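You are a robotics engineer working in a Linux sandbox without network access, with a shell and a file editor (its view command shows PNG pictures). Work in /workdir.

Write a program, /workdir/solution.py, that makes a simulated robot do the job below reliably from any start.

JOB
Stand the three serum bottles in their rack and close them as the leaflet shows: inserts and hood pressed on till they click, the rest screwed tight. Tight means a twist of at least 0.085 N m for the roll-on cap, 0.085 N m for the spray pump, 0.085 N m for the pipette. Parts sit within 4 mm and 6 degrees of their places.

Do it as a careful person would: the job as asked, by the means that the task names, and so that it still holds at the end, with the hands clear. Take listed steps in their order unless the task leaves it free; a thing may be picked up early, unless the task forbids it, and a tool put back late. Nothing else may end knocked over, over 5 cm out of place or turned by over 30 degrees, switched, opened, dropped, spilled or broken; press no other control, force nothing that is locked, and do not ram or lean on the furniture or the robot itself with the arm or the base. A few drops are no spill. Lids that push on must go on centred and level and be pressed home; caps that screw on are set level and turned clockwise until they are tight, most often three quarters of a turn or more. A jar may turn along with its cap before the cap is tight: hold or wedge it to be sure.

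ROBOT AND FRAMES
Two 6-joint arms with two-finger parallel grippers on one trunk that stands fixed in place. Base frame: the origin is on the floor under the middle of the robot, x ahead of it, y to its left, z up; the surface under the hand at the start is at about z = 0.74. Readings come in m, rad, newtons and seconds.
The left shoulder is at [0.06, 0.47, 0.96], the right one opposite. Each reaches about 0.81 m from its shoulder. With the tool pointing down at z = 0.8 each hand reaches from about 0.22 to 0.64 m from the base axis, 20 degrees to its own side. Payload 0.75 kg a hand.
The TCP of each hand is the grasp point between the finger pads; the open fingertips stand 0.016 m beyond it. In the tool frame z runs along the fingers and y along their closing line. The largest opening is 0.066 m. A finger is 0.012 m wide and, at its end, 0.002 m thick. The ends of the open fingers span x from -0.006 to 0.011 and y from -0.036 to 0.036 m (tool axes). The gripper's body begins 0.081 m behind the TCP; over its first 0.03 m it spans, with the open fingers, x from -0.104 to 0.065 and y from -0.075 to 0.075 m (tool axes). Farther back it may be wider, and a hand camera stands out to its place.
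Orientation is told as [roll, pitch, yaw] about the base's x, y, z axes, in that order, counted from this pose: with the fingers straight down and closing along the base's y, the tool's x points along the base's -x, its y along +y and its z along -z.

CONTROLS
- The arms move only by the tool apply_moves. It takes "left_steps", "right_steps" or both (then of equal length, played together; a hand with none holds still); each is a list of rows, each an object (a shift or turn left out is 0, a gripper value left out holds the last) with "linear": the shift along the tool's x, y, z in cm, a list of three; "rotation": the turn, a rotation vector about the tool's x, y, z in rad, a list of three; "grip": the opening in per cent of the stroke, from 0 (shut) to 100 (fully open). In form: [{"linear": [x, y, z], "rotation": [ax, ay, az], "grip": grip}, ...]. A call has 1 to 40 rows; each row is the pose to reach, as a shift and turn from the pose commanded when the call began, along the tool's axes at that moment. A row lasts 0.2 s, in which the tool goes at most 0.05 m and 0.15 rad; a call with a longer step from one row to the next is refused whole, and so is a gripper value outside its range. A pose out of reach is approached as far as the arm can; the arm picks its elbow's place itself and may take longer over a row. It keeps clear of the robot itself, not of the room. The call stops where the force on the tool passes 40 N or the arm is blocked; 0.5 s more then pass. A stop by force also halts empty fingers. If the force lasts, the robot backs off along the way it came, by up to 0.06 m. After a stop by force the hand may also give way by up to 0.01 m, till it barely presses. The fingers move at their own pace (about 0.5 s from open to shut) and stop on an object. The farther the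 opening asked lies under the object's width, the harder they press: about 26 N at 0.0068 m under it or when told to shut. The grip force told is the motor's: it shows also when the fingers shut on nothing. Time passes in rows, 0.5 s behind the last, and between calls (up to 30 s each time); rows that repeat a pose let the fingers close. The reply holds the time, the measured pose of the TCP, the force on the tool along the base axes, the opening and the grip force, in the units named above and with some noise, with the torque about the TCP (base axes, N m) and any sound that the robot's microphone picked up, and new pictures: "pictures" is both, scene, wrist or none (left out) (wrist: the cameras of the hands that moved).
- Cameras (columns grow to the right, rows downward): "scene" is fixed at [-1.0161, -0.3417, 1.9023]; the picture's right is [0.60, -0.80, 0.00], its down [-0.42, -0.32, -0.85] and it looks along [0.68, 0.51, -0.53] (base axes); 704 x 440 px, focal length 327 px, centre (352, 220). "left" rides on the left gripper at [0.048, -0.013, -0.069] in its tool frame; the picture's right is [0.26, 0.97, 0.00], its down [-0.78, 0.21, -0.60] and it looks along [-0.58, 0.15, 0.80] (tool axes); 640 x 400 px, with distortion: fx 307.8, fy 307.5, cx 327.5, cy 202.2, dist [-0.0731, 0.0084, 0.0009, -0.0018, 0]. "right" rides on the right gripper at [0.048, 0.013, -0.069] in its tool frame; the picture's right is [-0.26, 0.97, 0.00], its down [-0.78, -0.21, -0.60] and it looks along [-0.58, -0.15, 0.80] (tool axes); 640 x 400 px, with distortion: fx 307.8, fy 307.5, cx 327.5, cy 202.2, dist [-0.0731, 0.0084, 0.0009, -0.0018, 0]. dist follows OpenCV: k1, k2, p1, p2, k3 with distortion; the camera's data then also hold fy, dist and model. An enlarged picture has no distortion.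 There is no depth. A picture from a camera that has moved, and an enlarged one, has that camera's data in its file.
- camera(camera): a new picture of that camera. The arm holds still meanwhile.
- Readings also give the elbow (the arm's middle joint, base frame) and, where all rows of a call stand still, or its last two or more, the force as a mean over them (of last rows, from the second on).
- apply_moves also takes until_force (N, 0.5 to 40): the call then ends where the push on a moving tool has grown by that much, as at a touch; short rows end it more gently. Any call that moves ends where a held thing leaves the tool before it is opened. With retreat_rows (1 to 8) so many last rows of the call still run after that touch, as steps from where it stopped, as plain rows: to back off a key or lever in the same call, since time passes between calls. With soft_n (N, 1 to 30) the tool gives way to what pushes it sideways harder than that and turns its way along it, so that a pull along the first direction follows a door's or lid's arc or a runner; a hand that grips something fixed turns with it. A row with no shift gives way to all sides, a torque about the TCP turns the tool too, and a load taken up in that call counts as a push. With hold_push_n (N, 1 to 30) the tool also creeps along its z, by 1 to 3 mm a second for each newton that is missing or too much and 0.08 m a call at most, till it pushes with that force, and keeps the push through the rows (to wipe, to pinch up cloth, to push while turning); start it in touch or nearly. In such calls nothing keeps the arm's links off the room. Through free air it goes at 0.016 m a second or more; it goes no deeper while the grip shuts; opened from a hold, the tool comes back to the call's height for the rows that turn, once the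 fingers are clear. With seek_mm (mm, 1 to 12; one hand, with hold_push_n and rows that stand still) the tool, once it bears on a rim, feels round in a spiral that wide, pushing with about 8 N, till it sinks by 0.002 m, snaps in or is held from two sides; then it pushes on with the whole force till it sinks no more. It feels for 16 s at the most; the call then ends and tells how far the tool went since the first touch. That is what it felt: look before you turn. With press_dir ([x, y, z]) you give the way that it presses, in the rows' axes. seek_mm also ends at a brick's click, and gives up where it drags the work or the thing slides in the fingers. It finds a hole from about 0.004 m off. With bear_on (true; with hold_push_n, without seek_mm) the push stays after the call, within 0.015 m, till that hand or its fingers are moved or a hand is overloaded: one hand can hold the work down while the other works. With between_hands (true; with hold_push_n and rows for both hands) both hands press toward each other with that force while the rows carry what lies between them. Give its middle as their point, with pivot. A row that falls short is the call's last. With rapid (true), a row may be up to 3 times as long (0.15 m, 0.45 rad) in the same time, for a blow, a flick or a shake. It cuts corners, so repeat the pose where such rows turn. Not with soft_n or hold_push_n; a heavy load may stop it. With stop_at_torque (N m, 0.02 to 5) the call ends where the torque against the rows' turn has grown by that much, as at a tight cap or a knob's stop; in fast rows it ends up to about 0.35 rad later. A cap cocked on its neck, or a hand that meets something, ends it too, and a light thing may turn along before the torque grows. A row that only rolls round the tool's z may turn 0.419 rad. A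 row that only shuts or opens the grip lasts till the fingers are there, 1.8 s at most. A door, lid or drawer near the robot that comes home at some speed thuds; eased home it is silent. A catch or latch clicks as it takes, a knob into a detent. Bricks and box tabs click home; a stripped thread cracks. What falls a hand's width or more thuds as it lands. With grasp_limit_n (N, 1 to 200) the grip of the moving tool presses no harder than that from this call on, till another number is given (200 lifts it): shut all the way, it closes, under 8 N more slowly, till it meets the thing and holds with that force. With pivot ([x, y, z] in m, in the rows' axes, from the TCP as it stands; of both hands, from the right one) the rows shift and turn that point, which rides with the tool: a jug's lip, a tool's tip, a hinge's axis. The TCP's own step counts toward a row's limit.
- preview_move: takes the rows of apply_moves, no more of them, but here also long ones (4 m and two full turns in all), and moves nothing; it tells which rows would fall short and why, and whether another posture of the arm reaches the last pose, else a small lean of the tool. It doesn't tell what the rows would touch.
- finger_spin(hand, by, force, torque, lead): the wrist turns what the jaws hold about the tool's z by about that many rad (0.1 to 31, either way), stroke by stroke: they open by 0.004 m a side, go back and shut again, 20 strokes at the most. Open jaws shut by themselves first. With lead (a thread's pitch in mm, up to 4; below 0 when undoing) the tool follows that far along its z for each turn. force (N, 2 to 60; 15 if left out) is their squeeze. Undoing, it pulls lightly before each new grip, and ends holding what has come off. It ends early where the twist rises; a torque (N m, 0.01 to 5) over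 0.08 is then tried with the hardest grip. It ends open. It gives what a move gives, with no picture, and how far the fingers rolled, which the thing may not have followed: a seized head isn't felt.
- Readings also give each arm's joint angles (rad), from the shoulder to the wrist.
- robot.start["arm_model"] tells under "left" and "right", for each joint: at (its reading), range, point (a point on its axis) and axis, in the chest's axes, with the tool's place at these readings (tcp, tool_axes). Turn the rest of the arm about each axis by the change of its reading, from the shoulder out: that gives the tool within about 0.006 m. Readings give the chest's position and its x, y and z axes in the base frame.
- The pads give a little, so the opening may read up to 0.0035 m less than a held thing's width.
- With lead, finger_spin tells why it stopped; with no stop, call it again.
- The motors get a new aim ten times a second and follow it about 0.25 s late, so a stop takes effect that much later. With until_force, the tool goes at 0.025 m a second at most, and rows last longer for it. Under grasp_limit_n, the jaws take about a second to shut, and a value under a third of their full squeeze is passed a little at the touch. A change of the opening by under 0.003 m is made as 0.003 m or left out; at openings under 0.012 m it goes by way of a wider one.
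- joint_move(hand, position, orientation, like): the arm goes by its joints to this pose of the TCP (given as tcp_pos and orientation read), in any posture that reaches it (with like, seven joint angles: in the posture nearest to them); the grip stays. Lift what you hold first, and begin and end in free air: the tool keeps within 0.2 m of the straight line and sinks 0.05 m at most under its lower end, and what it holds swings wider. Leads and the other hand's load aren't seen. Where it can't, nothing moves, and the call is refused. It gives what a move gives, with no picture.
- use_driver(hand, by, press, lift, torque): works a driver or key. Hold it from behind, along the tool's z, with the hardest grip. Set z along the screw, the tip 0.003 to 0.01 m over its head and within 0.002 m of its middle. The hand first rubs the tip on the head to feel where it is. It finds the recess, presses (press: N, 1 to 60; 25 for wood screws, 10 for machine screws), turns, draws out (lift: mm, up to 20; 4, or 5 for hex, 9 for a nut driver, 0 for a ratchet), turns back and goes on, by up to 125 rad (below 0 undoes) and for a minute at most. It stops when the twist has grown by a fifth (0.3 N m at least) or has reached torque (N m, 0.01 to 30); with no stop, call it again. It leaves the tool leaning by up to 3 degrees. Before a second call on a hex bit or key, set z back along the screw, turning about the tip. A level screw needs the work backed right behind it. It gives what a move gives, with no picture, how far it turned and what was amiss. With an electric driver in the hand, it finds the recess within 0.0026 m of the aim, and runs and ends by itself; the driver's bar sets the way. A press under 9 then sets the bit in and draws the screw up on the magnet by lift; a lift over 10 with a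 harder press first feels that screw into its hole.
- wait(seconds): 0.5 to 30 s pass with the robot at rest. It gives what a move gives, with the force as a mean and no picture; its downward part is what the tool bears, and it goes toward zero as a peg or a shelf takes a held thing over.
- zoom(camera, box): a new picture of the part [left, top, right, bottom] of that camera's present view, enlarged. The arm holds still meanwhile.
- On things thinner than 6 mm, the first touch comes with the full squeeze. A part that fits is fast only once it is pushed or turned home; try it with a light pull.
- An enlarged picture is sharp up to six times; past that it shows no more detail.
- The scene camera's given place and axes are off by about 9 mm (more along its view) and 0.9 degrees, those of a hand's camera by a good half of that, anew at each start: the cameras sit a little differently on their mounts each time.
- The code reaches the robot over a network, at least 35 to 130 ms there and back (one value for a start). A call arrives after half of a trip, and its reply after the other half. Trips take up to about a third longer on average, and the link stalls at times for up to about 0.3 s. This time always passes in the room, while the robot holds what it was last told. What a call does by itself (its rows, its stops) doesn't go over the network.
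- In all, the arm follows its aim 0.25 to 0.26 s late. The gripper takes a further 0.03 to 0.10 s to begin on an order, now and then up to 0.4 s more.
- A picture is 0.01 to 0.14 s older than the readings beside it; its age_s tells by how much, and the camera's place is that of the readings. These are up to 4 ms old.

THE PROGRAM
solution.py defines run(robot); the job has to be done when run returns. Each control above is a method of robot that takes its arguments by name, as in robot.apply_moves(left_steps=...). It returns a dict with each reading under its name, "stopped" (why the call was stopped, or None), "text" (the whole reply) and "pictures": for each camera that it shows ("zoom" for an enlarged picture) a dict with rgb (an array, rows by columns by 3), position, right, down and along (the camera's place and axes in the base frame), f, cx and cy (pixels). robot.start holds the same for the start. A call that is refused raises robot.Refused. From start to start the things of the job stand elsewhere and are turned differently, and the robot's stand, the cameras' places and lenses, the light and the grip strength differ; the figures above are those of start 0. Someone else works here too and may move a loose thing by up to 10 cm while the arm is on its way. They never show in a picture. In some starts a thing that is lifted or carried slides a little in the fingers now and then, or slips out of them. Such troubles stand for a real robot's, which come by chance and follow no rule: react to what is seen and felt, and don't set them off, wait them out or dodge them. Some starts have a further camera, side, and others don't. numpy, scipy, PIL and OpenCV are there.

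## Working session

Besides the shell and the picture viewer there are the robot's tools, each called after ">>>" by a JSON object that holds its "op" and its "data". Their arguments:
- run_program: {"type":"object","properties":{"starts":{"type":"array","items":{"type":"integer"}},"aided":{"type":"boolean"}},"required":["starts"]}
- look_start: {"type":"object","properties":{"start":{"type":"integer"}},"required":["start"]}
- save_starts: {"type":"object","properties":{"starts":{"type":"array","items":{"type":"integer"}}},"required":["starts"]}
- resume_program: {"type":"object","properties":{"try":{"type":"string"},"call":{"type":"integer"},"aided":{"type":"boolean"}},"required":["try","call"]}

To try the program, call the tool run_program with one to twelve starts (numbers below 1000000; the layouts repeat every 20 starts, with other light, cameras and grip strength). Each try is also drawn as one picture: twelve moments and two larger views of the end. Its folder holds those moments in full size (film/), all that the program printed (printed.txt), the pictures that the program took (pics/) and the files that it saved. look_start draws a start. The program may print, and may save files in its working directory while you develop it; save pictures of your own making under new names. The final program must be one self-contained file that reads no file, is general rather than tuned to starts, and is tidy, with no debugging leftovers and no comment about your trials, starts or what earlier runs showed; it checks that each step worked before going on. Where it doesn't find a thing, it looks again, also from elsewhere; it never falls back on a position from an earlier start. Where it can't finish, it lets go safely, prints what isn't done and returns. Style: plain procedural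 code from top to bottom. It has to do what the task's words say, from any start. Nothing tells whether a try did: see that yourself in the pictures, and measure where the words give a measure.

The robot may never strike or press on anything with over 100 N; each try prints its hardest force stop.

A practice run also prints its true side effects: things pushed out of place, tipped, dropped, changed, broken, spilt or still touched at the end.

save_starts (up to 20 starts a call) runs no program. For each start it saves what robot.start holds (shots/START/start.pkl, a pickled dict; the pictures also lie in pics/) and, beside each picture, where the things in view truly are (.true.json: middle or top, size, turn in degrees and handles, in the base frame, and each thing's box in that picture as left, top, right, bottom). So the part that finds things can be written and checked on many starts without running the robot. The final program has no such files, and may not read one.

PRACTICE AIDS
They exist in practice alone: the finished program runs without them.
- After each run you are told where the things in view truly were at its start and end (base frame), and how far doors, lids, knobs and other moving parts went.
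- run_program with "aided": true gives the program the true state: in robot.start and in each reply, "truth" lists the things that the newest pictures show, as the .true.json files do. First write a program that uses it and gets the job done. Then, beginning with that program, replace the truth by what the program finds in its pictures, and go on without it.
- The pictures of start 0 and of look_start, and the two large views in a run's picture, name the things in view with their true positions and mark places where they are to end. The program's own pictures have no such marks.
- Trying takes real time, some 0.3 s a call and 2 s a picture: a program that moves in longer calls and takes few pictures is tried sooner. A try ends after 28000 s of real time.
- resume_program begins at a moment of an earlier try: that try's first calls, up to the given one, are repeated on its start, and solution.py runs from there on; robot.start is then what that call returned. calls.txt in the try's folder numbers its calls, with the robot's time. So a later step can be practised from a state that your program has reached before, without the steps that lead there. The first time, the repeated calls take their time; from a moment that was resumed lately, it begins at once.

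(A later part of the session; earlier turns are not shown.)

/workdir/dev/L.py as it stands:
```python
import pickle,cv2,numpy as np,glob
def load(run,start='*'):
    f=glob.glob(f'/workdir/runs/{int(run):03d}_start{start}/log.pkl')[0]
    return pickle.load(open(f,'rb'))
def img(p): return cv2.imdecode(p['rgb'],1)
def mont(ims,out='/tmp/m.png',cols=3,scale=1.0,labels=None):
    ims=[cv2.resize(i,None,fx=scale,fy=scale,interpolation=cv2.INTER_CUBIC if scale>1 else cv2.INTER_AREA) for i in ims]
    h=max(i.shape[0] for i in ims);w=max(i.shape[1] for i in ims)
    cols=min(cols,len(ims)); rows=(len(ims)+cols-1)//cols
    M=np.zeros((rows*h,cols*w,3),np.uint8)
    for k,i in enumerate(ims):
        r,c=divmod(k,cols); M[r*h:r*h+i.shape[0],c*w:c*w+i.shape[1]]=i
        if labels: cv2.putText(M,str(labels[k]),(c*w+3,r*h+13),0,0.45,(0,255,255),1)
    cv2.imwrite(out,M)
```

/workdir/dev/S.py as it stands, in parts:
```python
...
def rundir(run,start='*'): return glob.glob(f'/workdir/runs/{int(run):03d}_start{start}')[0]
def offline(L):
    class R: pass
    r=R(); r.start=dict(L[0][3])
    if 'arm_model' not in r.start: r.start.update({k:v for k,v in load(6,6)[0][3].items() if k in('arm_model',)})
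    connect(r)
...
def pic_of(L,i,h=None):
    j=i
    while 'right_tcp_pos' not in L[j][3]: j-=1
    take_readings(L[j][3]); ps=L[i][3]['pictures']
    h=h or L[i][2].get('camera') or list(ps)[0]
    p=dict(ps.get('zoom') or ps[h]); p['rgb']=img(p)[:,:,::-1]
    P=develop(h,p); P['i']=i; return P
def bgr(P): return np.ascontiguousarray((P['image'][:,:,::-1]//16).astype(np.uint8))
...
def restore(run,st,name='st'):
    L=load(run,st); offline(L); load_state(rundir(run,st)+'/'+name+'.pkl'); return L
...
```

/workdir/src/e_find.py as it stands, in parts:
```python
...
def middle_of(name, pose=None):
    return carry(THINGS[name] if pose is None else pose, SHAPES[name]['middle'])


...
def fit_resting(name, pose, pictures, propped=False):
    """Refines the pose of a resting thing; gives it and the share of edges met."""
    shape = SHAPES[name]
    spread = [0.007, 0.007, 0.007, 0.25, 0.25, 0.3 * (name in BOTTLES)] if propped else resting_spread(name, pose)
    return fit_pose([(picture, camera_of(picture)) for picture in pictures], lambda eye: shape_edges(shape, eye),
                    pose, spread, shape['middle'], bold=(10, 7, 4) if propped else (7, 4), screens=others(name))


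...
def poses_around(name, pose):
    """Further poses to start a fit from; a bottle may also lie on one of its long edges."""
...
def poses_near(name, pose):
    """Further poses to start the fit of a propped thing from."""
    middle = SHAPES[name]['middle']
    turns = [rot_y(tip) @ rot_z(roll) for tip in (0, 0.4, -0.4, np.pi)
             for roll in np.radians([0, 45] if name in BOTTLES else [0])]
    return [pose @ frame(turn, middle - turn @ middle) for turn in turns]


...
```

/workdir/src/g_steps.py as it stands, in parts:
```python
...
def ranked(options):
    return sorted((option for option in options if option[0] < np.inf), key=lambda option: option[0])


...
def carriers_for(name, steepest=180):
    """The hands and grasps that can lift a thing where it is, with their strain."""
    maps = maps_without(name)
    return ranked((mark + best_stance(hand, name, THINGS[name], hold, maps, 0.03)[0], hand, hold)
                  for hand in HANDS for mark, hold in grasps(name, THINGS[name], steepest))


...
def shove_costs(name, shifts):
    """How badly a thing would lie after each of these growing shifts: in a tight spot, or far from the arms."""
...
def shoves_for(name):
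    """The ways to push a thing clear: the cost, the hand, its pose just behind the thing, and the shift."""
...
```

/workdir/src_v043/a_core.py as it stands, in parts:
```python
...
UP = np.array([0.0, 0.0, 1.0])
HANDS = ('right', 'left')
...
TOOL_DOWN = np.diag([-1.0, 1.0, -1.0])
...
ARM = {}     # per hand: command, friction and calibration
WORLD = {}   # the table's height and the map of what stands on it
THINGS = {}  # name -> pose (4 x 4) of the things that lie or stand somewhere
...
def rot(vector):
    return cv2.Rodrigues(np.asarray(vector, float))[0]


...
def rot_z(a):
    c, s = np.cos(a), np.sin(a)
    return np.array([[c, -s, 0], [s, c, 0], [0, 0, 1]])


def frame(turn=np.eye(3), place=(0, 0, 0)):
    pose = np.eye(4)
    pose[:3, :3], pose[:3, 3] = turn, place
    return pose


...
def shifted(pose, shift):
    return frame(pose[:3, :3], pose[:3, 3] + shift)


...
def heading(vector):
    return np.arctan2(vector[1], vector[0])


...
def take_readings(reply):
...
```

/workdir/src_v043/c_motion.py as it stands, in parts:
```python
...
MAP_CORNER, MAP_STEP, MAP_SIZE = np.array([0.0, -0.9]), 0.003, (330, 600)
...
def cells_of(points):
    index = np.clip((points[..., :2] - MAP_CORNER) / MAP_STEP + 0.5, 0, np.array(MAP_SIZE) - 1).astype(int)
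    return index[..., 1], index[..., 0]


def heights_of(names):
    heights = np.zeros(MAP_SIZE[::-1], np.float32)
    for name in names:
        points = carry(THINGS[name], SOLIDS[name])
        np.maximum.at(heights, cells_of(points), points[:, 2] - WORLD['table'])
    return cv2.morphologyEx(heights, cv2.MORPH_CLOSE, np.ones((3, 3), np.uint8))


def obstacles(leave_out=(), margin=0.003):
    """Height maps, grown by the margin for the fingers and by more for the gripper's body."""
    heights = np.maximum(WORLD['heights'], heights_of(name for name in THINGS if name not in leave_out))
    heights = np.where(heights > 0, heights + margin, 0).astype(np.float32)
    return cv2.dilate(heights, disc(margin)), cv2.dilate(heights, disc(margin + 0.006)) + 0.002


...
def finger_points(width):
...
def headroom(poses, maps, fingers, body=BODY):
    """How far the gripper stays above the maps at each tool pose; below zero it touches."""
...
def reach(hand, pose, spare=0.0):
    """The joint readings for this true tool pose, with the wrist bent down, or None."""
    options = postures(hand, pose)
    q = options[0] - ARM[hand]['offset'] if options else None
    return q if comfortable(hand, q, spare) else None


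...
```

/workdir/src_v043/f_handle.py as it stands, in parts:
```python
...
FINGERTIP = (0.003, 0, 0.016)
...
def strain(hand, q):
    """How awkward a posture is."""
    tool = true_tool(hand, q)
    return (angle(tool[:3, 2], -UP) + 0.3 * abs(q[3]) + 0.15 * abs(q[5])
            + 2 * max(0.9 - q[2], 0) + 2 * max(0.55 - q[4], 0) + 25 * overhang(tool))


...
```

```bash
cd /workdir; sed -n 95,300p src/b_vision.py
```

```text
    'pump': loft([(0, 1.8), (45.5, 1.8), (45.5, 12.55), (63.3, 12.55), (63.9, 12), (63.9, 9.1), (70.7, 9.1),
                  (70.7, 6.9), (84.7, 6.9), (85.5, 6.1)], creases=(2,)),
    'hood': loft([(0, 11.6), (25.3, 11.6), (26.3, 10.6)], bore=[(0, 9.4, -1)], creases=(2,)),
    'pipette': loft([(0, 1.3), (8, 2.8), (46.7, 2.8), (46.7, 12.45), (67.7, 12.45), (68.4, 11.8), (68.4, 5.9),
                     (74.4, 5.9), (78.8, 7.3), (88.6, 7.3), (92.4, 5), (94.1, 1.5)], glass=46.6),
}
BOTTLES = ('lemon', 'rose', 'turmeric')


# ---------------------------------------------------------------- pictures

def develop(hand, raw):
    """A smoothed picture without distortion, with what is needed to measure in it."""
    lens = np.array([[raw['f'], 0, raw['cx']], [0, raw.get('fy', raw['f']), raw['cy']], [0, 0, 1.0]])
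    image = np.ascontiguousarray(raw['rgb']).astype(np.uint16) * 16
    if raw.get('dist') is not None:
        image = cv2.undistort(image, lens, np.array(raw['dist'], float))
    return dict(hand=hand, image=cv2.GaussianBlur(image, (0, 0), 0.8), lens=lens, q=ARM[hand]['q'].copy(),
                width=ARM[hand]['width'])


def project(picture, points):
    """Pixels of points that are given in the camera's frame."""
    lens = picture['lens']
    return points[..., :2] / np.maximum(points[..., 2:], 1e-3) * lens[[0, 1], [0, 1]] + lens[:2, 2]


def sample(image, pixels, outside=0):
    """The image's values at an array (a, b, 2) of pixels."""
    pixels = pixels.astype(np.float32)
    return cv2.remap(image, pixels[..., 0], pixels[..., 1], cv2.INTER_LINEAR,
                     borderMode=cv2.BORDER_CONSTANT, borderValue=(outside,) * 4)


def edge_normals(picture, points, runs):
    pixels = project(picture, points)
    along = unit(project(picture, points + runs * 1e-4) - pixels)
    return pixels, np.c_[-along[:, 1], along[:, 0]]


def edges_along(picture, pixels, normals, reach):
    """Steps along the normals, and at each the strength of an edge there and its exact place."""
    steps = np.arange(-np.ceil(reach) - 1.5, np.ceil(reach) + 1.6, 0.5)
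    along = np.c_[-normals[:, 1], normals[:, 0]]
    profiles = sum(sample(picture['image'], (pixels + k * along)[:, None] + steps[:, None] * normals[:, None])
                   for k in (-1.5, 0, 1.5)) / 48
    slope = np.linalg.norm(profiles[:, 4:] - profiles[:, :-4], axis=2)
    change = np.log(profiles[:, 4:] + 12) - np.log(profiles[:, :-4] + 12)
    light = change.mean(axis=2)
    strengths = np.hypot(light, 2 * np.linalg.norm(change - light[..., None], axis=2))[:, 1:-1] / 2
    a, b, c = slope[:, :-2], slope[:, 1:-1], slope[:, 2:]
    places = steps[3:-3] + np.clip(0.25 * (a - c) / np.minimum(a - 2 * b + c, -1e-6), -0.5, 0.5)
    return steps[3:-3], strengths * (b >= a) * (b >= c), places


def nearest_edges(steps, strengths, places):
    """How far along each normal the nearest clear edge lies, and how strong it is."""
    best = (np.minimum(strengths, 0.25) * np.exp(-(steps / steps[-1]) ** 2)).argmax(axis=1)
    return places[np.arange(len(best)), best], strengths[np.arange(len(best)), best]


def pixel_rates(picture, points, normals):
    """How fast each edge moves along its normal as its point moves in the camera's frame."""
    across = normals * picture['lens'][[0, 1], [0, 1]] / points[:, 2:]
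    return np.c_[across, -np.sum(across * points[:, :2], axis=1) / points[:, 2]]


# Sections of a finger: z, lowest x, highest x and thickness, in the tool frame.
FINGER = np.array([(-81, -20, 20, 22), (-60, -29, 28, 22), (-45, -24, 29, 22), (-35, -20.5, 20, 21),
                   (-12, -12, 14.2, 14.7), (16, -2.2, 8.6, 2.3)]) * MM
FINGER_LINES = np.array([[(-2.14, 0.09, 14), (-16.28, 4.06, -25)], [(0.5, -0.04, 16), (7.5, -0.04, 15.94)],
                         [(8.71, 2.82, 14), (13.94, 14.15, -12)]]) * MM


def finger_corners(width, side):
    return np.array([[(x, side * (width / 2 + y), z) for x in (low, high) for y in (0, thick)]
                     for z, low, high, thick in FINGER])


def finger_mask(picture):
    """Per pixel: 0 clear of the fingers, 1 near their outline, 2 well inside it."""
    arm = ARM[picture['hand']]
    if picture.get('finger_margin') != arm['finger_margin']:
        mask = np.zeros(picture['image'].shape[:2], np.uint8)
        for side in (-1, 1):
            pixels = project(picture, carry(inverse(arm['mount']), finger_corners(picture['width'], side)[1:]))
            for pair in zip(pixels, pixels[1:]):
                cv2.fillConvexPoly(mask, cv2.convexHull(np.clip(np.vstack(pair), -2e4, 2e4).astype(np.int32)), 1)
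        margin = arm['finger_margin'] * picture['lens'][0, 0]
        outside, inside = (cv2.distanceTransform(m, cv2.DIST_L2, 3) for m in (1 - mask, mask))
        picture['fingers'] = (outside < margin).astype(np.uint8) + (inside > margin)
        picture['finger_margin'] = arm['finger_margin']
    return picture['fingers']


def behind_finger(picture, points):
    """Which points, given in the camera's frame, a finger hides."""
    shares = np.linspace(0.02, 0.105, 44)[:, None] / np.linalg.norm(points, axis=1)
    rays = carry(ARM[picture['hand']]['mount'], points * np.minimum(shares, 1)[..., None])
    low, high, thick = (np.interp(rays[..., 2], FINGER[:, 0], FINGER[:, k]) for k in (1, 2, 3))
    across = np.abs(rays[..., 1]) - picture['width'] / 2
    return ((rays[..., 2] < FINGER[-1, 0]) & (rays[..., 0] > low) & (rays[..., 0] < high)
            & (across > 0.8 * MM) & (across < thick)).any(axis=0)


def in_view(picture, points, pixels):
    """Which points, given in the camera's frame, show clear of the fingers and the border."""
    height, width = picture['image'].shape[:2]
    inside = (points[:, 2] > 0.02) & (pixels > 6).all(axis=1) & (pixels < (width - 7, height - 7)).all(axis=1)
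    cover = value_at(finger_mask(picture), pixels)
    near = (np.linalg.norm(points, axis=1) < 0.105) & (cover == 2)
    if near.any():
        near[near] = ~behind_finger(picture, points[near])
    return inside & ((cover == 0) | near)


def value_at(image, pixels):
    index = np.clip(pixels + 0.5, 0, np.array(image.shape[1::-1]) - 1).astype(int)
    return image[index[..., 1], index[..., 0]]


def finger_edges(width):
    shares = np.linspace(0, 1, 14)[:, None]
    points, runs = [], []
    for side in (-1, 1):
        for a, b in FINGER_LINES:
            points.append((a + (b - a) * shares + [0, width / 2, 0]) * [1, side, 1])
            runs.append(np.tile(unit(b - a) * [1, side, 1], (len(shares), 1)))
    return np.vstack(points), np.vstack(runs)


# ----------------------------------------------------------------- colours

TABLE, PALE, BLACK, YELLOW, PINK, BROWN, BLUE, OTHER, UNSEEN = range(9)
# log(red / green) and log(blue / green), counted from the table's own colour
HUES = [(TABLE, 0.02, 0.01), (TABLE, -0.05, -0.04), (PALE, 0.18, 0.15), (PALE, 0.2, 0.04), (PALE, 0.08, 0.22),
        (YELLOW, 0.24, -0.36), (YELLOW, 0.3, -0.65), (YELLOW, 0.4, -1.1), (PINK, 0.4, 0.22), (PINK, 0.7, 0.3),
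        (BROWN, 0.38, -0.1), (BROWN, 0.62, -0.28), (BLUE, -0.2, 0.36), (BLUE, -0.6, 0.6), (OTHER, -0.26, -0.42),
        (OTHER, 0.05, -0.3)]


def tints(picture):
    logs = np.log(picture['image'] / np.float32(16) + 6)
    return np.dstack([logs[..., 0] - logs[..., 1], logs[..., 2] - logs[..., 1], logs[..., 1]])


def learn_table_colour(hand, pictures):
    """Takes the commonest colour below the hand for the table's."""
    xs, ys = np.meshgrid(np.arange(0.3, 0.58, 0.004), np.arange(-0.5, 0.2, 0.004))
    places = np.c_[xs.ravel(), ys.ravel(), np.full(xs.size, WORLD['table'])]
    found = []
    for picture in pictures:
        points = carry(inverse(camera_of(picture)), places)
        pixels = project(picture, points)
        found.append(value_at(tints(picture), pixels)[in_view(picture, points, pixels)])
    found = np.vstack(found)
    colour = np.median(found, axis=0)
    for _ in range(5):
        distance = np.linalg.norm((found - colour) * [1, 1, 0.2], axis=1)
        colour = np.median(found[distance <= np.percentile(distance, 50)], axis=0)
    ARM[hand]['table_colour'] = colour.astype(np.float32)


def colours(picture):
    """The colour class of each pixel."""
    if 'colours' not in picture:
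        tint = tints(picture) - ARM[picture['hand']]['table_colour']
        some = tint[::6, ::6][(finger_mask(picture)[::6, ::6] == 0) & (tint[::6, ::6, 2] > -0.8)]
        cast = np.zeros(3, np.float32)
        for radius in (0.13, 0.1, 0.07, 0.05):
            alike = some[np.linalg.norm((some - cast)[:, :2], axis=1) < radius]
            cast = np.median(alike, axis=0) if len(alike) > 200 else cast
        tint -= cast
        distances = [(tint[..., 0] - u) ** 2 + (tint[..., 1] - v) ** 2 for _, u, v in HUES]
        labels = np.array([hue[0] for hue in HUES], np.uint8)[np.argmin(distances, axis=0)]
        labels[(tint[..., 2] < -0.85) & (labels == PALE) | (tint[..., 2] < -1.3) & (labels == TABLE)] = BLACK
        picture['colours'] = labels
    labels = picture['colours'].copy()
    labels[finger_mask(picture) > 0] = UNSEEN
    return labels


def camera_of(picture):
    return true_camera(picture['hand'], picture['q'])


def from_above(picture, image, corner, step, size, outside):
    """The image as it falls on a level plane: rows run along y and columns along x from a corner."""
    to_camera = inverse(camera_of(picture))
    mapping = picture['lens'] @ np.c_[to_camera[:3, :2] * step, carry(to_camera, corner)]
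    view = cv2.warpPerspective(image, mapping, size, flags=cv2.INTER_NEAREST | cv2.WARP_INVERSE_MAP,
                               borderValue=outside)
    depth = mapping[2, 0] * np.arange(size[0]) + mapping[2, 1] * np.arange(size[1])[:, None] + mapping[2, 2]
    view[depth < 0.02] = outside
    return view


# ------------------------------------------------------------ fitting models

def compare_edges(picture, camera, pose, points, runs, reach, screens):
    """Compares a model's edges with a picture; screens are the (shape, pose) of things in the way.

    Gives the points that show, how their pixels move as they move, and the edges found near them.
    """
    to_camera = inverse(camera) @ pose
    seen = carry(to_camera, points)
```

```bash
cd /workdir; sed -n 1,95p src/b_vision.py; cat > dev/r1.py <<'E'
from S import *
T=[]
for st,a,b in ((145,754,765),(147,923,933),(146,0,0)):
    L=load(44,st); offline(L)
    if not a:
        a=[int(l.split()[0][1:]) for l in open(rundir(44,st)+'/notes.txt') if ' inspect cap' in l][0]; a,b=a-10,a+1
    for i in range(a,b):
        if L[i][0]=='zoom': T.append(cv2.resize(bgr(pic_of(L,i)),(320,320)))
cv2.imwrite('/tmp/a.png',np.vstack([np.hstack(T[i:i+3]) for i in range(0,9,3)]))
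E
cd dev; python3 r1.py
```

```text
# ------------------------------------------------------------------ shapes

def loft(rings, bore=(), creases=(), glass=0, stretch=0):
    """A solid given by rings (height, half width[, corner radius]) in mm, from the bottom up.

    bore lists further circles (height, radius, facing) that show from above or below, and creases
    the rings whose whole edge shows. Up to the height glass it is clear; stretch lengthens it along x.
    """
    rings = np.array([(r[0], r[1], r[-1]) for r in rings], float) * MM
    around = (np.arange(48) + 0.5) * 2 * np.pi / 48
    spokes = np.c_[np.cos(around), np.sin(around)]
    mesh = np.array([np.c_[spokes * corner + np.sign(spokes) * (half - corner + np.array([stretch * MM, 0])),
                           np.full(48, z)] for z, half, corner in rings])
    after = np.roll(mesh, -1, axis=1)
    normals = unit(np.cross(after[1:] - mesh[:-1], mesh[1:] - after[:-1]))
    return dict(rings=rings, mesh=mesh, normals=normals, creases=creases, glass=glass * MM, stretch=stretch * MM,
                height=rings[-1, 0], radius=rings[:, 1].max(), middle=UP * (rings[-1, 0] + glass * MM) / 2,
                bore=np.array(bore, float).reshape(-1, 3) * [MM, MM, 1])


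def depth_in(shape, points):
    """How far these points, given in the shape's frame, lie inside it."""
    z, half, corner = shape['rings'].T
    z = z + np.arange(len(z)) * 1e-9
    half, corner = np.interp(points[..., 2], z, half), np.interp(points[..., 2], z, corner)
    a, b = np.abs(points[..., 0]) - half - shape['stretch'] + corner, np.abs(points[..., 1]) - half + corner
    sideways = corner - np.hypot(np.maximum(a, 0), np.maximum(b, 0)) - np.minimum(np.maximum(a, b), 0)
    return np.minimum(sideways, np.minimum(points[..., 2] - z[0], z[-1] - points[..., 2]))


def hidden_by(shape, eye, points):
    """Which points the shape hides from the eye; all in the shape's frame."""
    along = np.r_[0.4, 0.8, 1.4, 2.2, np.arange(3, 30, 1.5), np.arange(30, 110, 3)] * MM
    rays = points[:, None] + unit(eye - points)[:, None] * along[:, None]
    return (depth_in(shape, rays) > 0.15 * MM).any(axis=1)


def shape_edges(shape, eye):
    """Points on the edges that show from the eye, and the edges' directions there."""
    mesh = shape['mesh']
    after = np.roll(mesh, -1, axis=1)
    facing = np.sum(shape['normals'] * (eye - mesh[:-1]), axis=2) > 0
    before = np.roll(facing, 1, axis=1)
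    upright = facing != before
    starts, ends = [mesh[:-1][upright]], [mesh[1:][upright]]
    below = np.vstack([np.full(mesh.shape[1], eye[2] < 0), facing])
    above = np.vstack([facing, np.full(mesh.shape[1], eye[2] > shape['height'])])
    level = (above != below) | np.isin(np.arange(len(mesh)), shape['creases'])[:, None] & above
    starts.append(mesh[level])
    ends.append(after[level])
    around = np.linspace(0, 2 * np.pi, 49)
    for z, radius, way in shape['bore']:
        if way * unit(eye - z * UP)[2] > 0.25:
            circle = np.c_[radius * np.cos(around), radius * np.sin(around), np.full(49, z)]
            starts.append(circle[:-1])
            ends.append(circle[1:])
    starts, ends = np.vstack(starts), np.vstack(ends)
    counts = np.diff(np.floor(np.cumsum(np.linalg.norm(ends - starts, axis=1)) / (1.1 * MM)).astype(int), prepend=0)
    index = np.repeat(np.arange(len(starts)), counts)
    share = (np.arange(len(index)) - np.repeat(np.cumsum(counts) - counts, counts) + 0.5) / counts[index]
    points = starts[index] + (ends - starts)[index] * share[:, None]
    seen = ~hidden_by(shape, eye, points) & (points[:, 2] >= shape['glass'])
    return points[seen], unit(ends - starts)[index][seen]


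def rectangle(x, y, length, width, spacing):
    corners = np.array([[-1, -1], [1, -1], [1, 1], [-1, 1], [-1, -1]]) * [length / 2, width / 2] + [x, y]
    rows = []
    for a, b in zip(corners, corners[1:]):
        for u in np.linspace(0.12, 0.88, max(2, int(np.linalg.norm(b - a) / spacing))):
            rows.append([*(a + (b - a) * u), RACK_HEIGHT, *unit(b - a), 0])
    return np.array(rows)


RACK_LENGTH, RACK_WIDTH, RACK_HEIGHT = 0.19, 0.076, 0.034
POCKET_WIDTH, POCKET_FLOOR, STRIPE_Y = 0.0332, 0.012, -0.029
POCKET_X = {'lemon': -0.06, 'rose': 0.0, 'turmeric': 0.06}
RACK_EDGES = np.vstack([rectangle(0, 0, RACK_LENGTH, RACK_WIDTH, 0.004)]
                       + [rectangle(x, 0, POCKET_WIDTH, POCKET_WIDTH, 0.003) for x in POCKET_X.values()]
                       + [rectangle(x, STRIPE_Y, 0.046, 0.008, 0.004) for x in POCKET_X.values()])

BOTTLE = loft([(0, 14.2, 1.8), (0.6, 15.4, 3), (2.2, 16, 3.6), (52.8, 16, 3.6), (54.05, 15.67, 3.27),
               (54.97, 14.75, 2.35), (55.3, 13.5, 1.1), (55.3, 9.12), (71.4, 9.12), (72, 8.5)], bore=[(72, 6.2, 1)])
SHAPES = {
    'rack': loft([(0, 38, 0), (34, 38, 0)], stretch=57),
    'lemon': BOTTLE, 'rose': BOTTLE, 'turmeric': BOTTLE,
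    'neck': loft([(0, 21), (55.3, 21), (55.3, 9.12), (71.4, 9.12), (72, 8.5)], bore=[(72, 6.2, 1)], glass=56),
    'roller': loft([(0, 5.3), (0.8, 5.95), (8, 5.95), (8, 8.65), (16, 8.65), (19, 6.3), (19, 4.6), (21, 3.6),
                    (22.4, 2.1), (23, 0.3)], creases=(3,)),
    'wiper': loft([(0, 5.3), (0.8, 5.95), (9, 5.95), (9, 8.85), (13, 8.85)], bore=[(13, 6, 1), (0, 3.8, -1)],
                  creases=(4,)),
    'cap': loft([(0, 12.5), (33, 12.5), (34, 11.5)], bore=[(0, 10.2, -1)]),
    'pump': loft([(0, 1.8), (45.5, 1.8), (45.5, 12.55), (63.3, 12.55), (63.9, 12), (63.9, 9.1), (70.7, 9.1),
```

View /tmp/a.png

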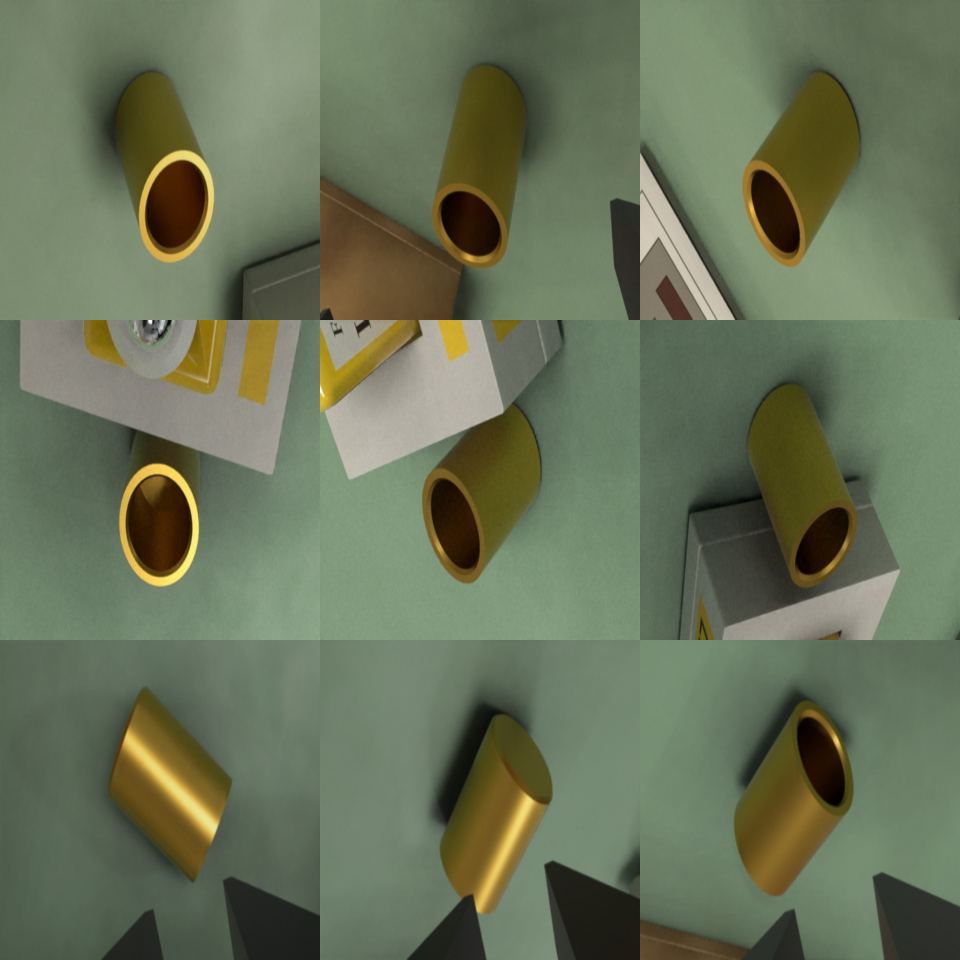

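```bash
cd /workdir/dev; cat logger.py | head -60; cat xp.py | head -30; grep -n "def obstacles" -A22 ../src/c_motion.py;  grep -n "def headroom" -A25 ../src/c_motion.py; grep -n "def finger_points" -A22 ../src/c_motion.py; ls ../runs/044_start149/st_pip* ../runs/044_start154/st_{cap,wip}* ../runs/044_start147/st_cap*
```

```text
import pickle, traceback
LOG = []
def _slim(r):
    rr = {k: v for k, v in r.items() if k != 'pictures'}
    rr['pictures'] = {c: {k: (v if k != 'rgb' else cv2.imencode('.jpg', v[:, :, ::-1], [1, 93, cv2.IMWRITE_JPEG_SAMPLING_FACTOR, cv2.IMWRITE_JPEG_SAMPLING_FACTOR_444])[1]) for k, v in p.items()} for c, p in (r.get('pictures') or {}).items()}
    return rr
def _stack():
    import sys
    f = sys._getframe(2); out = []
    while f and f.f_code.co_name not in ('run', 'persist'): out.append(f.f_code.co_name); f = f.f_back
    return '/'.join(n for n in out[::-1] if n not in ('call', 'play', 'wrapped'))
def _state():
    return dict(things={k: v.copy() for k, v in THINGS.items()}, table=WORLD.get('table'), small={k: __import__('copy').deepcopy(v) for k, v in WORLD.items() if k not in ('heights', 'empty', 'top', 'chance')},
                arm={h: {k: (v.copy() if hasattr(v, 'copy') else v) for k, v in a.items()} for h, a in ARM.items()})
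class Logged:
    def __init__(s, robot):
        s.robot, s.start, s.Refused = robot, robot.start, robot.Refused
        LOG.append(('start', None, {}, _slim(robot.start), None))
    def __getattr__(s, name):
        def wrapped(**kw):
            st = _state(); r = getattr(s.robot, name)(**kw)
            LOG.append((name, _stack(), kw, _slim(r), st)); return r
        return wrapped
def save_state(name):
    w = {k: v for k, v in WORLD.items() if k not in ('sights', 'pictures')}
    w['empty'] = np.packbits(w['empty'])
    pickle.dump(dict(ARM=ARM, WORLD=w, THINGS=THINGS, calls=len(LOG) - 1), open(name + '.pkl', 'wb'))
def load_state(path):
    d = pickle.load(open(path, 'rb'))
    d['WORLD']['empty'] = np.unpackbits(d['WORLD']['empty']).reshape(WORLD['empty'].shape)
    ARM.update(d['ARM']); WORLD.update(d['WORLD']); THINGS.update(d['THINGS'])
def logged(main):
    def run(robot):
        np.set_printoptions(precision=2, suppress=True, linewidth=200)
        try: main(Logged(robot))
        except Exception: print(traceback.format_exc()[-1500:])
        finally: pickle.dump(LOG, open('log.pkl', 'wb')); open('notes.txt', 'w').write('\n'.join(NOTES) + '\n')
    return run
TN={'rack':'bottle rack','lemon':'lemon serum','rose':'rose serum','turmeric':'turmeric serum','roller':'roller ball','cap':'roll-on cap','pump':'spray pump','hood':'pump hood','wiper':'neck wiper','pipette':'pipette'}
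NOTES=[]
def truth(name,fresh=None):
    if fresh and 'truth' in LINK['reply']: call('camera',camera=fresh)
    for t in LINK['reply'].get('truth') or []:
        if t['name'].startswith(TN[name]) and 'block' not in t['name']: return '%s@%s y%d t%d'%(name[:3],str((np.array(t['centre'])*1000).round().astype(int).tolist()).replace(' ',''),t['yaw'],t['tilt'])
    return ''
def _f(a):
    if isinstance(a,float): return '%.1f'%a if abs(a)>=3 else '%.2f'%a
    if isinstance(a,np.ndarray): return str((a[:3,3]*1000 if a.shape==(4,4) else a).round(1).tolist()).replace(' ','')
    return str(a)
def note(*a):
    NOTES.append(' '.join(['#%d'%(len(LOG)-1)]+[_f(x) for x in a]))
    if LINK.get('loud'): print(NOTES[-1])
def resume(robot,path):
    robot.start.setdefault('arm_model',pickle.load(open('/workdir/shots/3/start.pkl','rb'))['arm_model'])
    connect(robot); load_state(path); take_readings(robot.start)
def extra(r): return ' '.join(l[:400] for l in r['text'].splitlines() if not l.startswith(('left_','right_','chest','t:','left joints','right joints')))
def say(tag,h='right',*names):
    r=LINK['reply']; note(tag,'z',true_tool(h)[2,3]*1000,'F',ARM[h]['force'],'T',np.array(r[h+'_torque'])*100,'w',ARM[h]['width']*1000,'lag',((ARM[h]['command']-ARM[h]['q']-ARM[h]['sag'])*1000).round(),*[truth(n) for n in names],extra(r))
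def resume_at(robot,path,log,i):
    resume(robot,path); st=pickle.load(open(log,'rb'))[i+1][4]
    ARM.update({h:dict(a) for h,a in st['arm'].items()}); THINGS.clear(); THINGS.update(st['things']); WORLD.update(st.get('small',{})); take_readings(robot.start)
79:def obstacles(leave_out=(), margin=0.003):
80-    """Height maps, grown by the margin for the fingers and by more for the gripper's body."""
81-    heights = np.maximum(WORLD['heights'], heights_of(name for name in THINGS if name not in leave_out))
82-    heights = np.where(heights > 0, heights + margin, 0).astype(np.float32)
83-    return cv2.dilate(heights, disc(margin)), cv2.dilate(heights, disc(margin + 0.006)) + 0.002
84-
85-
86-def body_points():
87-    """Points on the gripper's rail, its cameras and the wrist, in the tool frame."""
88-    outlines = [(75, [(-17, -76), (17, -76), (17, -98), (-17, -98)]),
89-                (24, [(17, -84), (44, -80), (56, -69), (67, -80), (54, -92), (17, -132), (-76, -138), (-106, -121),
90-                      (-101, -95), (-60, -108), (-37, -86)]),
91-                (40, [(-40, -132), (40, -132), (40, -225), (-40, -225)])]
92-    points = []
93-    for half, outline in outlines:
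94-        for a, b in zip(np.array(outline), np.roll(outline, 1, axis=0)):
95-            points += [(x, y, z) for x, z in np.linspace(a, b, 1 + int(np.linalg.norm(b - a) / 15), endpoint=False)
96-                       for y in np.linspace(-half, half, 2 + half // 8)]
97-    return np.array(points) * MM
98-
99-
100-BODY = body_points()
101-
112:def headroom(poses, maps, fingers, body=BODY):
113-    """How far the gripper stays above the maps at each tool pose; below zero it touches."""
114-    poses = np.asarray(poses)
115-    rooms = []
116-    for heights, points in zip(maps, (fingers, body)):
117-        placed = points @ poses[:, :3, :3].transpose(0, 2, 1) + poses[:, None, :3, 3]
118-        rooms.append((placed[..., 2] - WORLD['table'] - heights[cells_of(placed)]).min(axis=1))
119-    return np.minimum(*rooms)
120-
121-
122-def hand_points(hand):
123-    """The fingers and what they hold, in the tool frame."""
124-    arm = ARM[hand]
125-    points = finger_points(arm['width'])
126-    return np.vstack([points, carry(arm['grip'], SOLIDS[arm['held']][::3])]) if arm['held'] else points
127-
128-
129-# ------------------------------------------------------------ getting about
130-
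131-CRUISE = 0.08   # the height at which the hand crosses the table, in case a thing has been moved
132-
133-
134-def comfortable(hand, q, spare=0.0):
135-    """Whether the joints are in range, the elbow and the wrist well bent, and the trunk well clear."""
136-    if q is None or not in_range(q) or q[2] < 0.5 + spare or not 0.28 + spare / 2 < q[4] < JOINT_HIGH[4] - spare / 2:
137-        return False
103:def finger_points(width):
104-    points = []
105-    for z in np.r_[16:-20:-4, -20:-82:-7] * MM:
106-        low, high, thick = (np.interp(z, FINGER[:, 0], FINGER[:, k]) for k in (1, 2, 3))
107-        points += [(x, side * (width / 2 + y), z) for side in (-1, 1)
108-                   for x in np.linspace(low, high, 5) for y in (0, thick / 2, thick)]
109-    return np.array(points)
110-
111-
112-def headroom(poses, maps, fingers, body=BODY):
113-    """How far the gripper stays above the maps at each tool pose; below zero it touches."""
114-    poses = np.asarray(poses)
115-    rooms = []
116-    for heights, points in zip(maps, (fingers, body)):
117-        placed = points @ poses[:, :3, :3].transpose(0, 2, 1) + poses[:, None, :3, 3]
118-        rooms.append((placed[..., 2] - WORLD['table'] - heights[cells_of(placed)]).min(axis=1))
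119-    return np.minimum(*rooms)
120-
121-
122-def hand_points(hand):
123-    """The fingers and what they hold, in the tool frame."""
124-    arm = ARM[hand]
125-    points = finger_points(arm['width'])
../runs/044_start147/st_cap_1051.pkl
../runs/044_start147/st_cap_870.pkl
../runs/044_start147/st_cap_899.pkl
../runs/044_start147/st_cap_935.pkl
../runs/044_start149/st_pipette_1288.pkl
../runs/044_start149/st_pipette_1318.pkl
../runs/044_start149/st_pipette_1349.pkl
../runs/044_start149/st_pipette_1450.pkl
../runs/044_start154/st_cap_1064.pkl
../runs/044_start154/st_cap_1128.pkl
../runs/044_start154/st_cap_1166.pkl
../runs/044_start154/st_cap_1267.pkl
../runs/044_start154/st_wiper_773.pkl
../runs/044_start154/st_wiper_802.pkl
../runs/044_start154/st_wiper_836.pkl
../runs/044_start154/st_wiper_951.pkl
```

```bash
cd /workdir/dev; cat > r2.py <<'E'
from S import *
CASES=[(147,'cap',935,932),(149,'pipette',1349,1346),(154,'cap',1166,1163),(154,'wiper',836,833),(144,'cap',1045,1042),(147,'wiper',648,645)]
def case(st,name,p,i):
    L=restore(44,st,'st_%s_%d'%(name,p))
    th=L[i][4]['things'][name]; ARM0={h:a for h,a in ARM.items()}
    near=[pic_of(L,j) for j in range(i-10,i+1) if L[j][0]=='zoom']; wide=[pic_of(L,j) for j in range(i-10,i+1) if L[j][0]!='zoom' and L[j][3]['pictures']]
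    pose=th
    for _ in range(2): pose,share=max((fit_resting(name,s,near) for s in [pose]+poses_around(name,pose)),key=lambda f:f[1])
    if share<0.7 or st==144: 
        pr,b=max((fit_resting(name,s,near,True) for s in poses_near(name,pose)+[th]),key=lambda f:f[1])
        if b>share+0.12: pose,share=pr,b
    THINGS[name]=pose; take_readings(L[p][3]) if 'right_tcp_pos' in L[p][3] else None
    return L,wide,share
if __name__=='__main__':
    T=[]
    for c in CASES:
        L,wide,share=case(*c); name=c[1]
        m=middle_of(name); print(c,share,m*1000,THINGS[name][:3,2],'far',[round(np.linalg.norm((m-a['shoulder'])[:2]),2) for a in ARM.values()],len(carriers_for(name)),len(shoves_for(name)))
        h=obstacles((name,),0)[0]; own=heights_of([name]); v=cv2.applyColorMap(np.clip(h/0.12*255,0,255).astype(np.uint8),cv2.COLORMAP_JET); v[h==0]=0; v[own>0]=(255,255,255)
        r,cc=cells_of(m); v=np.pad(v,((60,60),(60,60),(0,0)))[r+60-40:r+60+40,cc+60-40:cc+60+40]
        T.append(np.vstack([cv2.resize(np.ascontiguousarray(v.transpose(1,0,2)[::-1,::-1]),(270,270),interpolation=0)]+[cv2.resize(bgr(P)[:,120:520],(270,270)) for P in wide[-2:]]))
    cv2.imwrite('/tmp/a.png',np.hstack(T)); print(MAP_STEP)
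E
python3 r2.py
```

```text
(147, 'cap', 935, 932) 0.9828571428571429 [ 561.16 -117.93  760.85] [-0. -0.  1.] far [np.float64(0.61), np.float64(0.77)] 0 0
(149, 'pipette', 1349, 1346) 0.7139784946236559 [ 446.57 -301.39  752.17] [ 0.91 -0.42  0.01] far [np.float64(0.42), np.float64(0.86)] 0 0
(154, 'cap', 1166, 1163) 0.7258883248730964 [ 617.39 -304.65  753.64] [-0.99  0.17 -0.  ] far [np.float64(0.58), np.float64(0.95)] 0 0
(154, 'wiper', 836, 833) 0.6233333333333333 [530.1  135.4  748.67] [0.93 0.17 0.34] far [np.float64(0.77), np.float64(0.58)] 0 0
(144, 'cap', 1045, 1042) 0.9969040247678018 [ 397.5  -182.76  786.49] [-0.77  0.64 -0.  ] far [np.float64(0.44), np.float64(0.73)] 0 0
(147, 'wiper', 648, 645) 0.6722488038277512 [ 736.32 -180.19  750.81] [-0.87 -0.49  0.01] far [np.float64(0.74), np.float64(0.94)] 0 0
0.003
```

View /tmp/a.png

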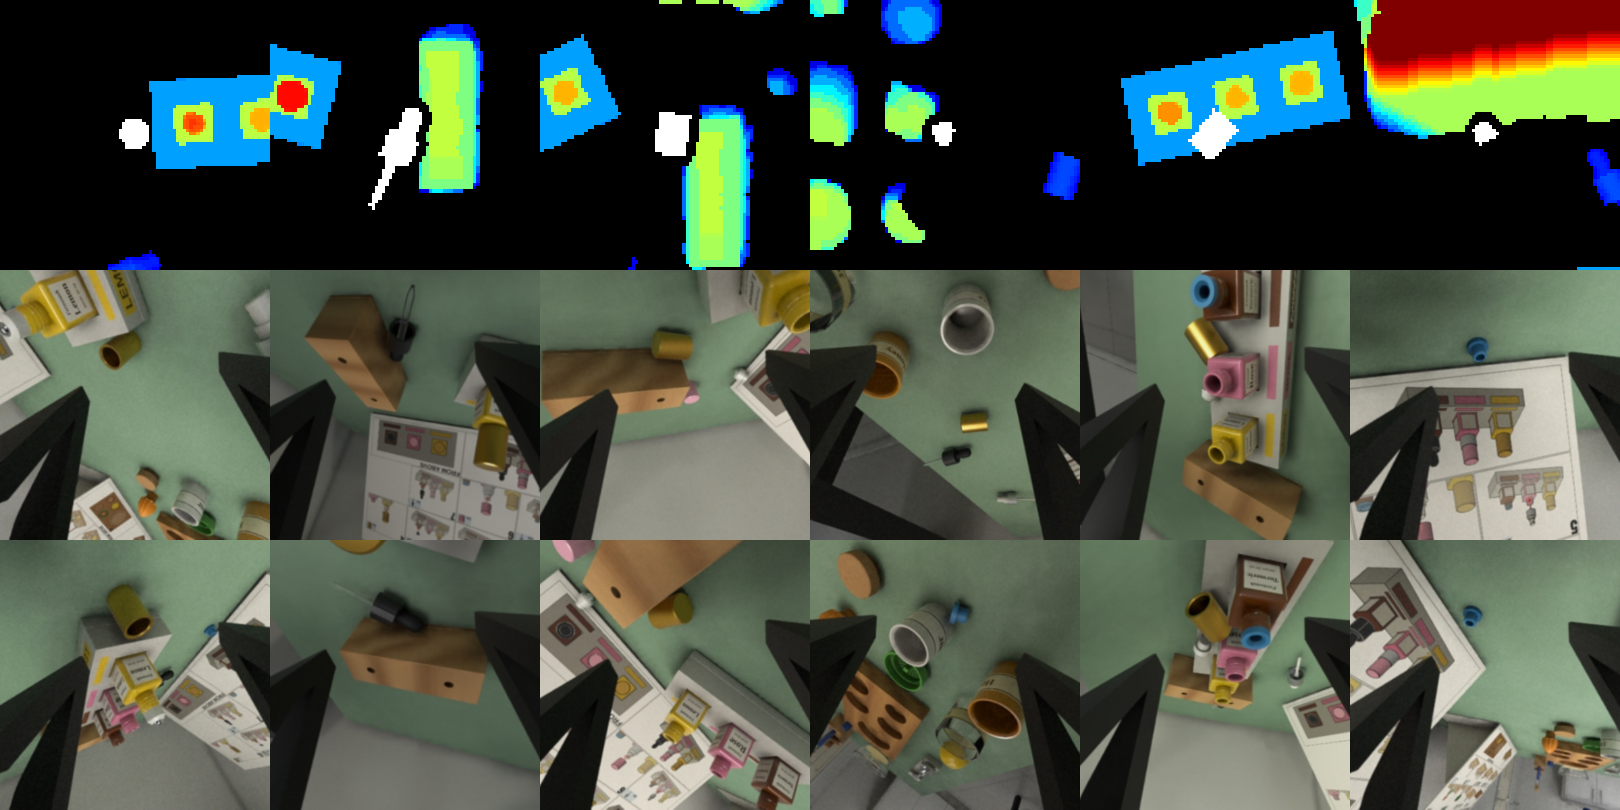

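```bash
cd /workdir/dev; cat > r3.py <<'E'
from r2 import *
import time,sys
def shoves2(name, sways, leans=(0, 0.3, 0.55, 0.75, 0.9)):
    fingers, around, with_it = finger_points(0), obstacles((name,)), obstacles()
    ways = np.array([rot_z(a)[:, 0] for a in np.radians(np.arange(0, 360, 10))])
    lengths, options = np.arange(0, 0.15, 0.01), []
    stats=[0,0,0,0]
    for way, costs in zip(ways, shove_costs(name, ways[:, None] * lengths[:, None])):
        costs = np.where(lengths > 0.025, costs + 2 * lengths + WORLD['chance'].uniform(0, 0.15), np.inf)
        if costs.min()==np.inf: continue
        stats[0]+=1
        for hand, lean, sway, spin in product(HANDS, leans, sways, np.radians([0, 45, -45, 90, -90])):
            turn = rot_z(heading(middle_of(name) - ARM[hand]['shoulder'])) @ rot([sway,-lean,0]) @ rot_z(spin) @ TOOL_DOWN
            tool = frame(turn, np.r_[middle_of(name)[:2], WORLD['table'] + 0.007] - turn @ FINGERTIP)
            starts = [shifted(tool, -way * back) for back in np.arange(0.012, 0.085, 0.004)]
            start = starts[np.argmax(headroom(starts, with_it, fingers) > 0)]
            down = [shifted(start, UP * height) for height in (0, 0.02, 0.04)]
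            if headroom(down, with_it, fingers).min() > 0:
              stats[1]+=1
              if all(reach(hand, pose, 0.03) is not None for pose in down):
                stats[2]+=1
                along = [shifted(start, way * (length + 0.006)) for length in lengths]
                free = (headroom(along, around, fingers) > 0) & [reach(hand, pose, 0.03) is not None for pose in along]
                whole = np.where(np.minimum.accumulate(free), costs, np.inf) + 0.15 * strain(hand, reach(hand, start))
                options.append((whole.min(), hand, start, way * lengths[whole.argmin()],lean,sway))
    print(stats)
    return ranked(options)
for c in CASES:
    case(*c); t=time.time(); o=shoves2(c[1],(0,0.3,-0.3,0.55,-0.55)); print(c,len(o),round(time.time()-t),[(round(x[0],2),x[1],(x[3]*1000).round().tolist(),x[4],x[5]) for x in o[:2]])
E
python3 r3.py
```

```text
[21, 1762, 505, 0]
(147, 'cap', 935, 932) 13 5 [(np.float64(1.71), 'right', [28.0, 10.0, 0.0], 0.3, -0.55), (np.float64(1.81), 'right', [30.0, 5.0, 0.0], 0.3, -0.55)]
[20, 1118, 557, 0]
(149, 'pipette', 1349, 1346) 7 5 [(np.float64(0.9), 'right', [30.0, 0.0, 0.0], 0, -0.3), (np.float64(0.92), 'right', [30.0, 0.0, 0.0], 0, -0.55)]
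[22, 881, 314, 0]
(154, 'cap', 1166, 1163) 23 5 [(np.float64(1.2), 'right', [-30.0, 5.0, 0.0], 0.3, -0.3), (np.float64(1.26), 'right', [-30.0, 0.0, 0.0], 0.3, -0.3)]
[24, 1632, 341, 0]
(154, 'wiper', 836, 833) 34 6 [(np.float64(0.71), 'left', [-39.0, 7.0, 0.0], 0.3, 0.55), (np.float64(0.74), 'left', [-39.0, 7.0, 0.0], 0.3, 0.55)]
[18, 335, 160, 0]
(144, 'cap', 1045, 1042) 0 4 []
[18, 2, 0, 0]
(147, 'wiper', 648, 645) 0 4 []
```

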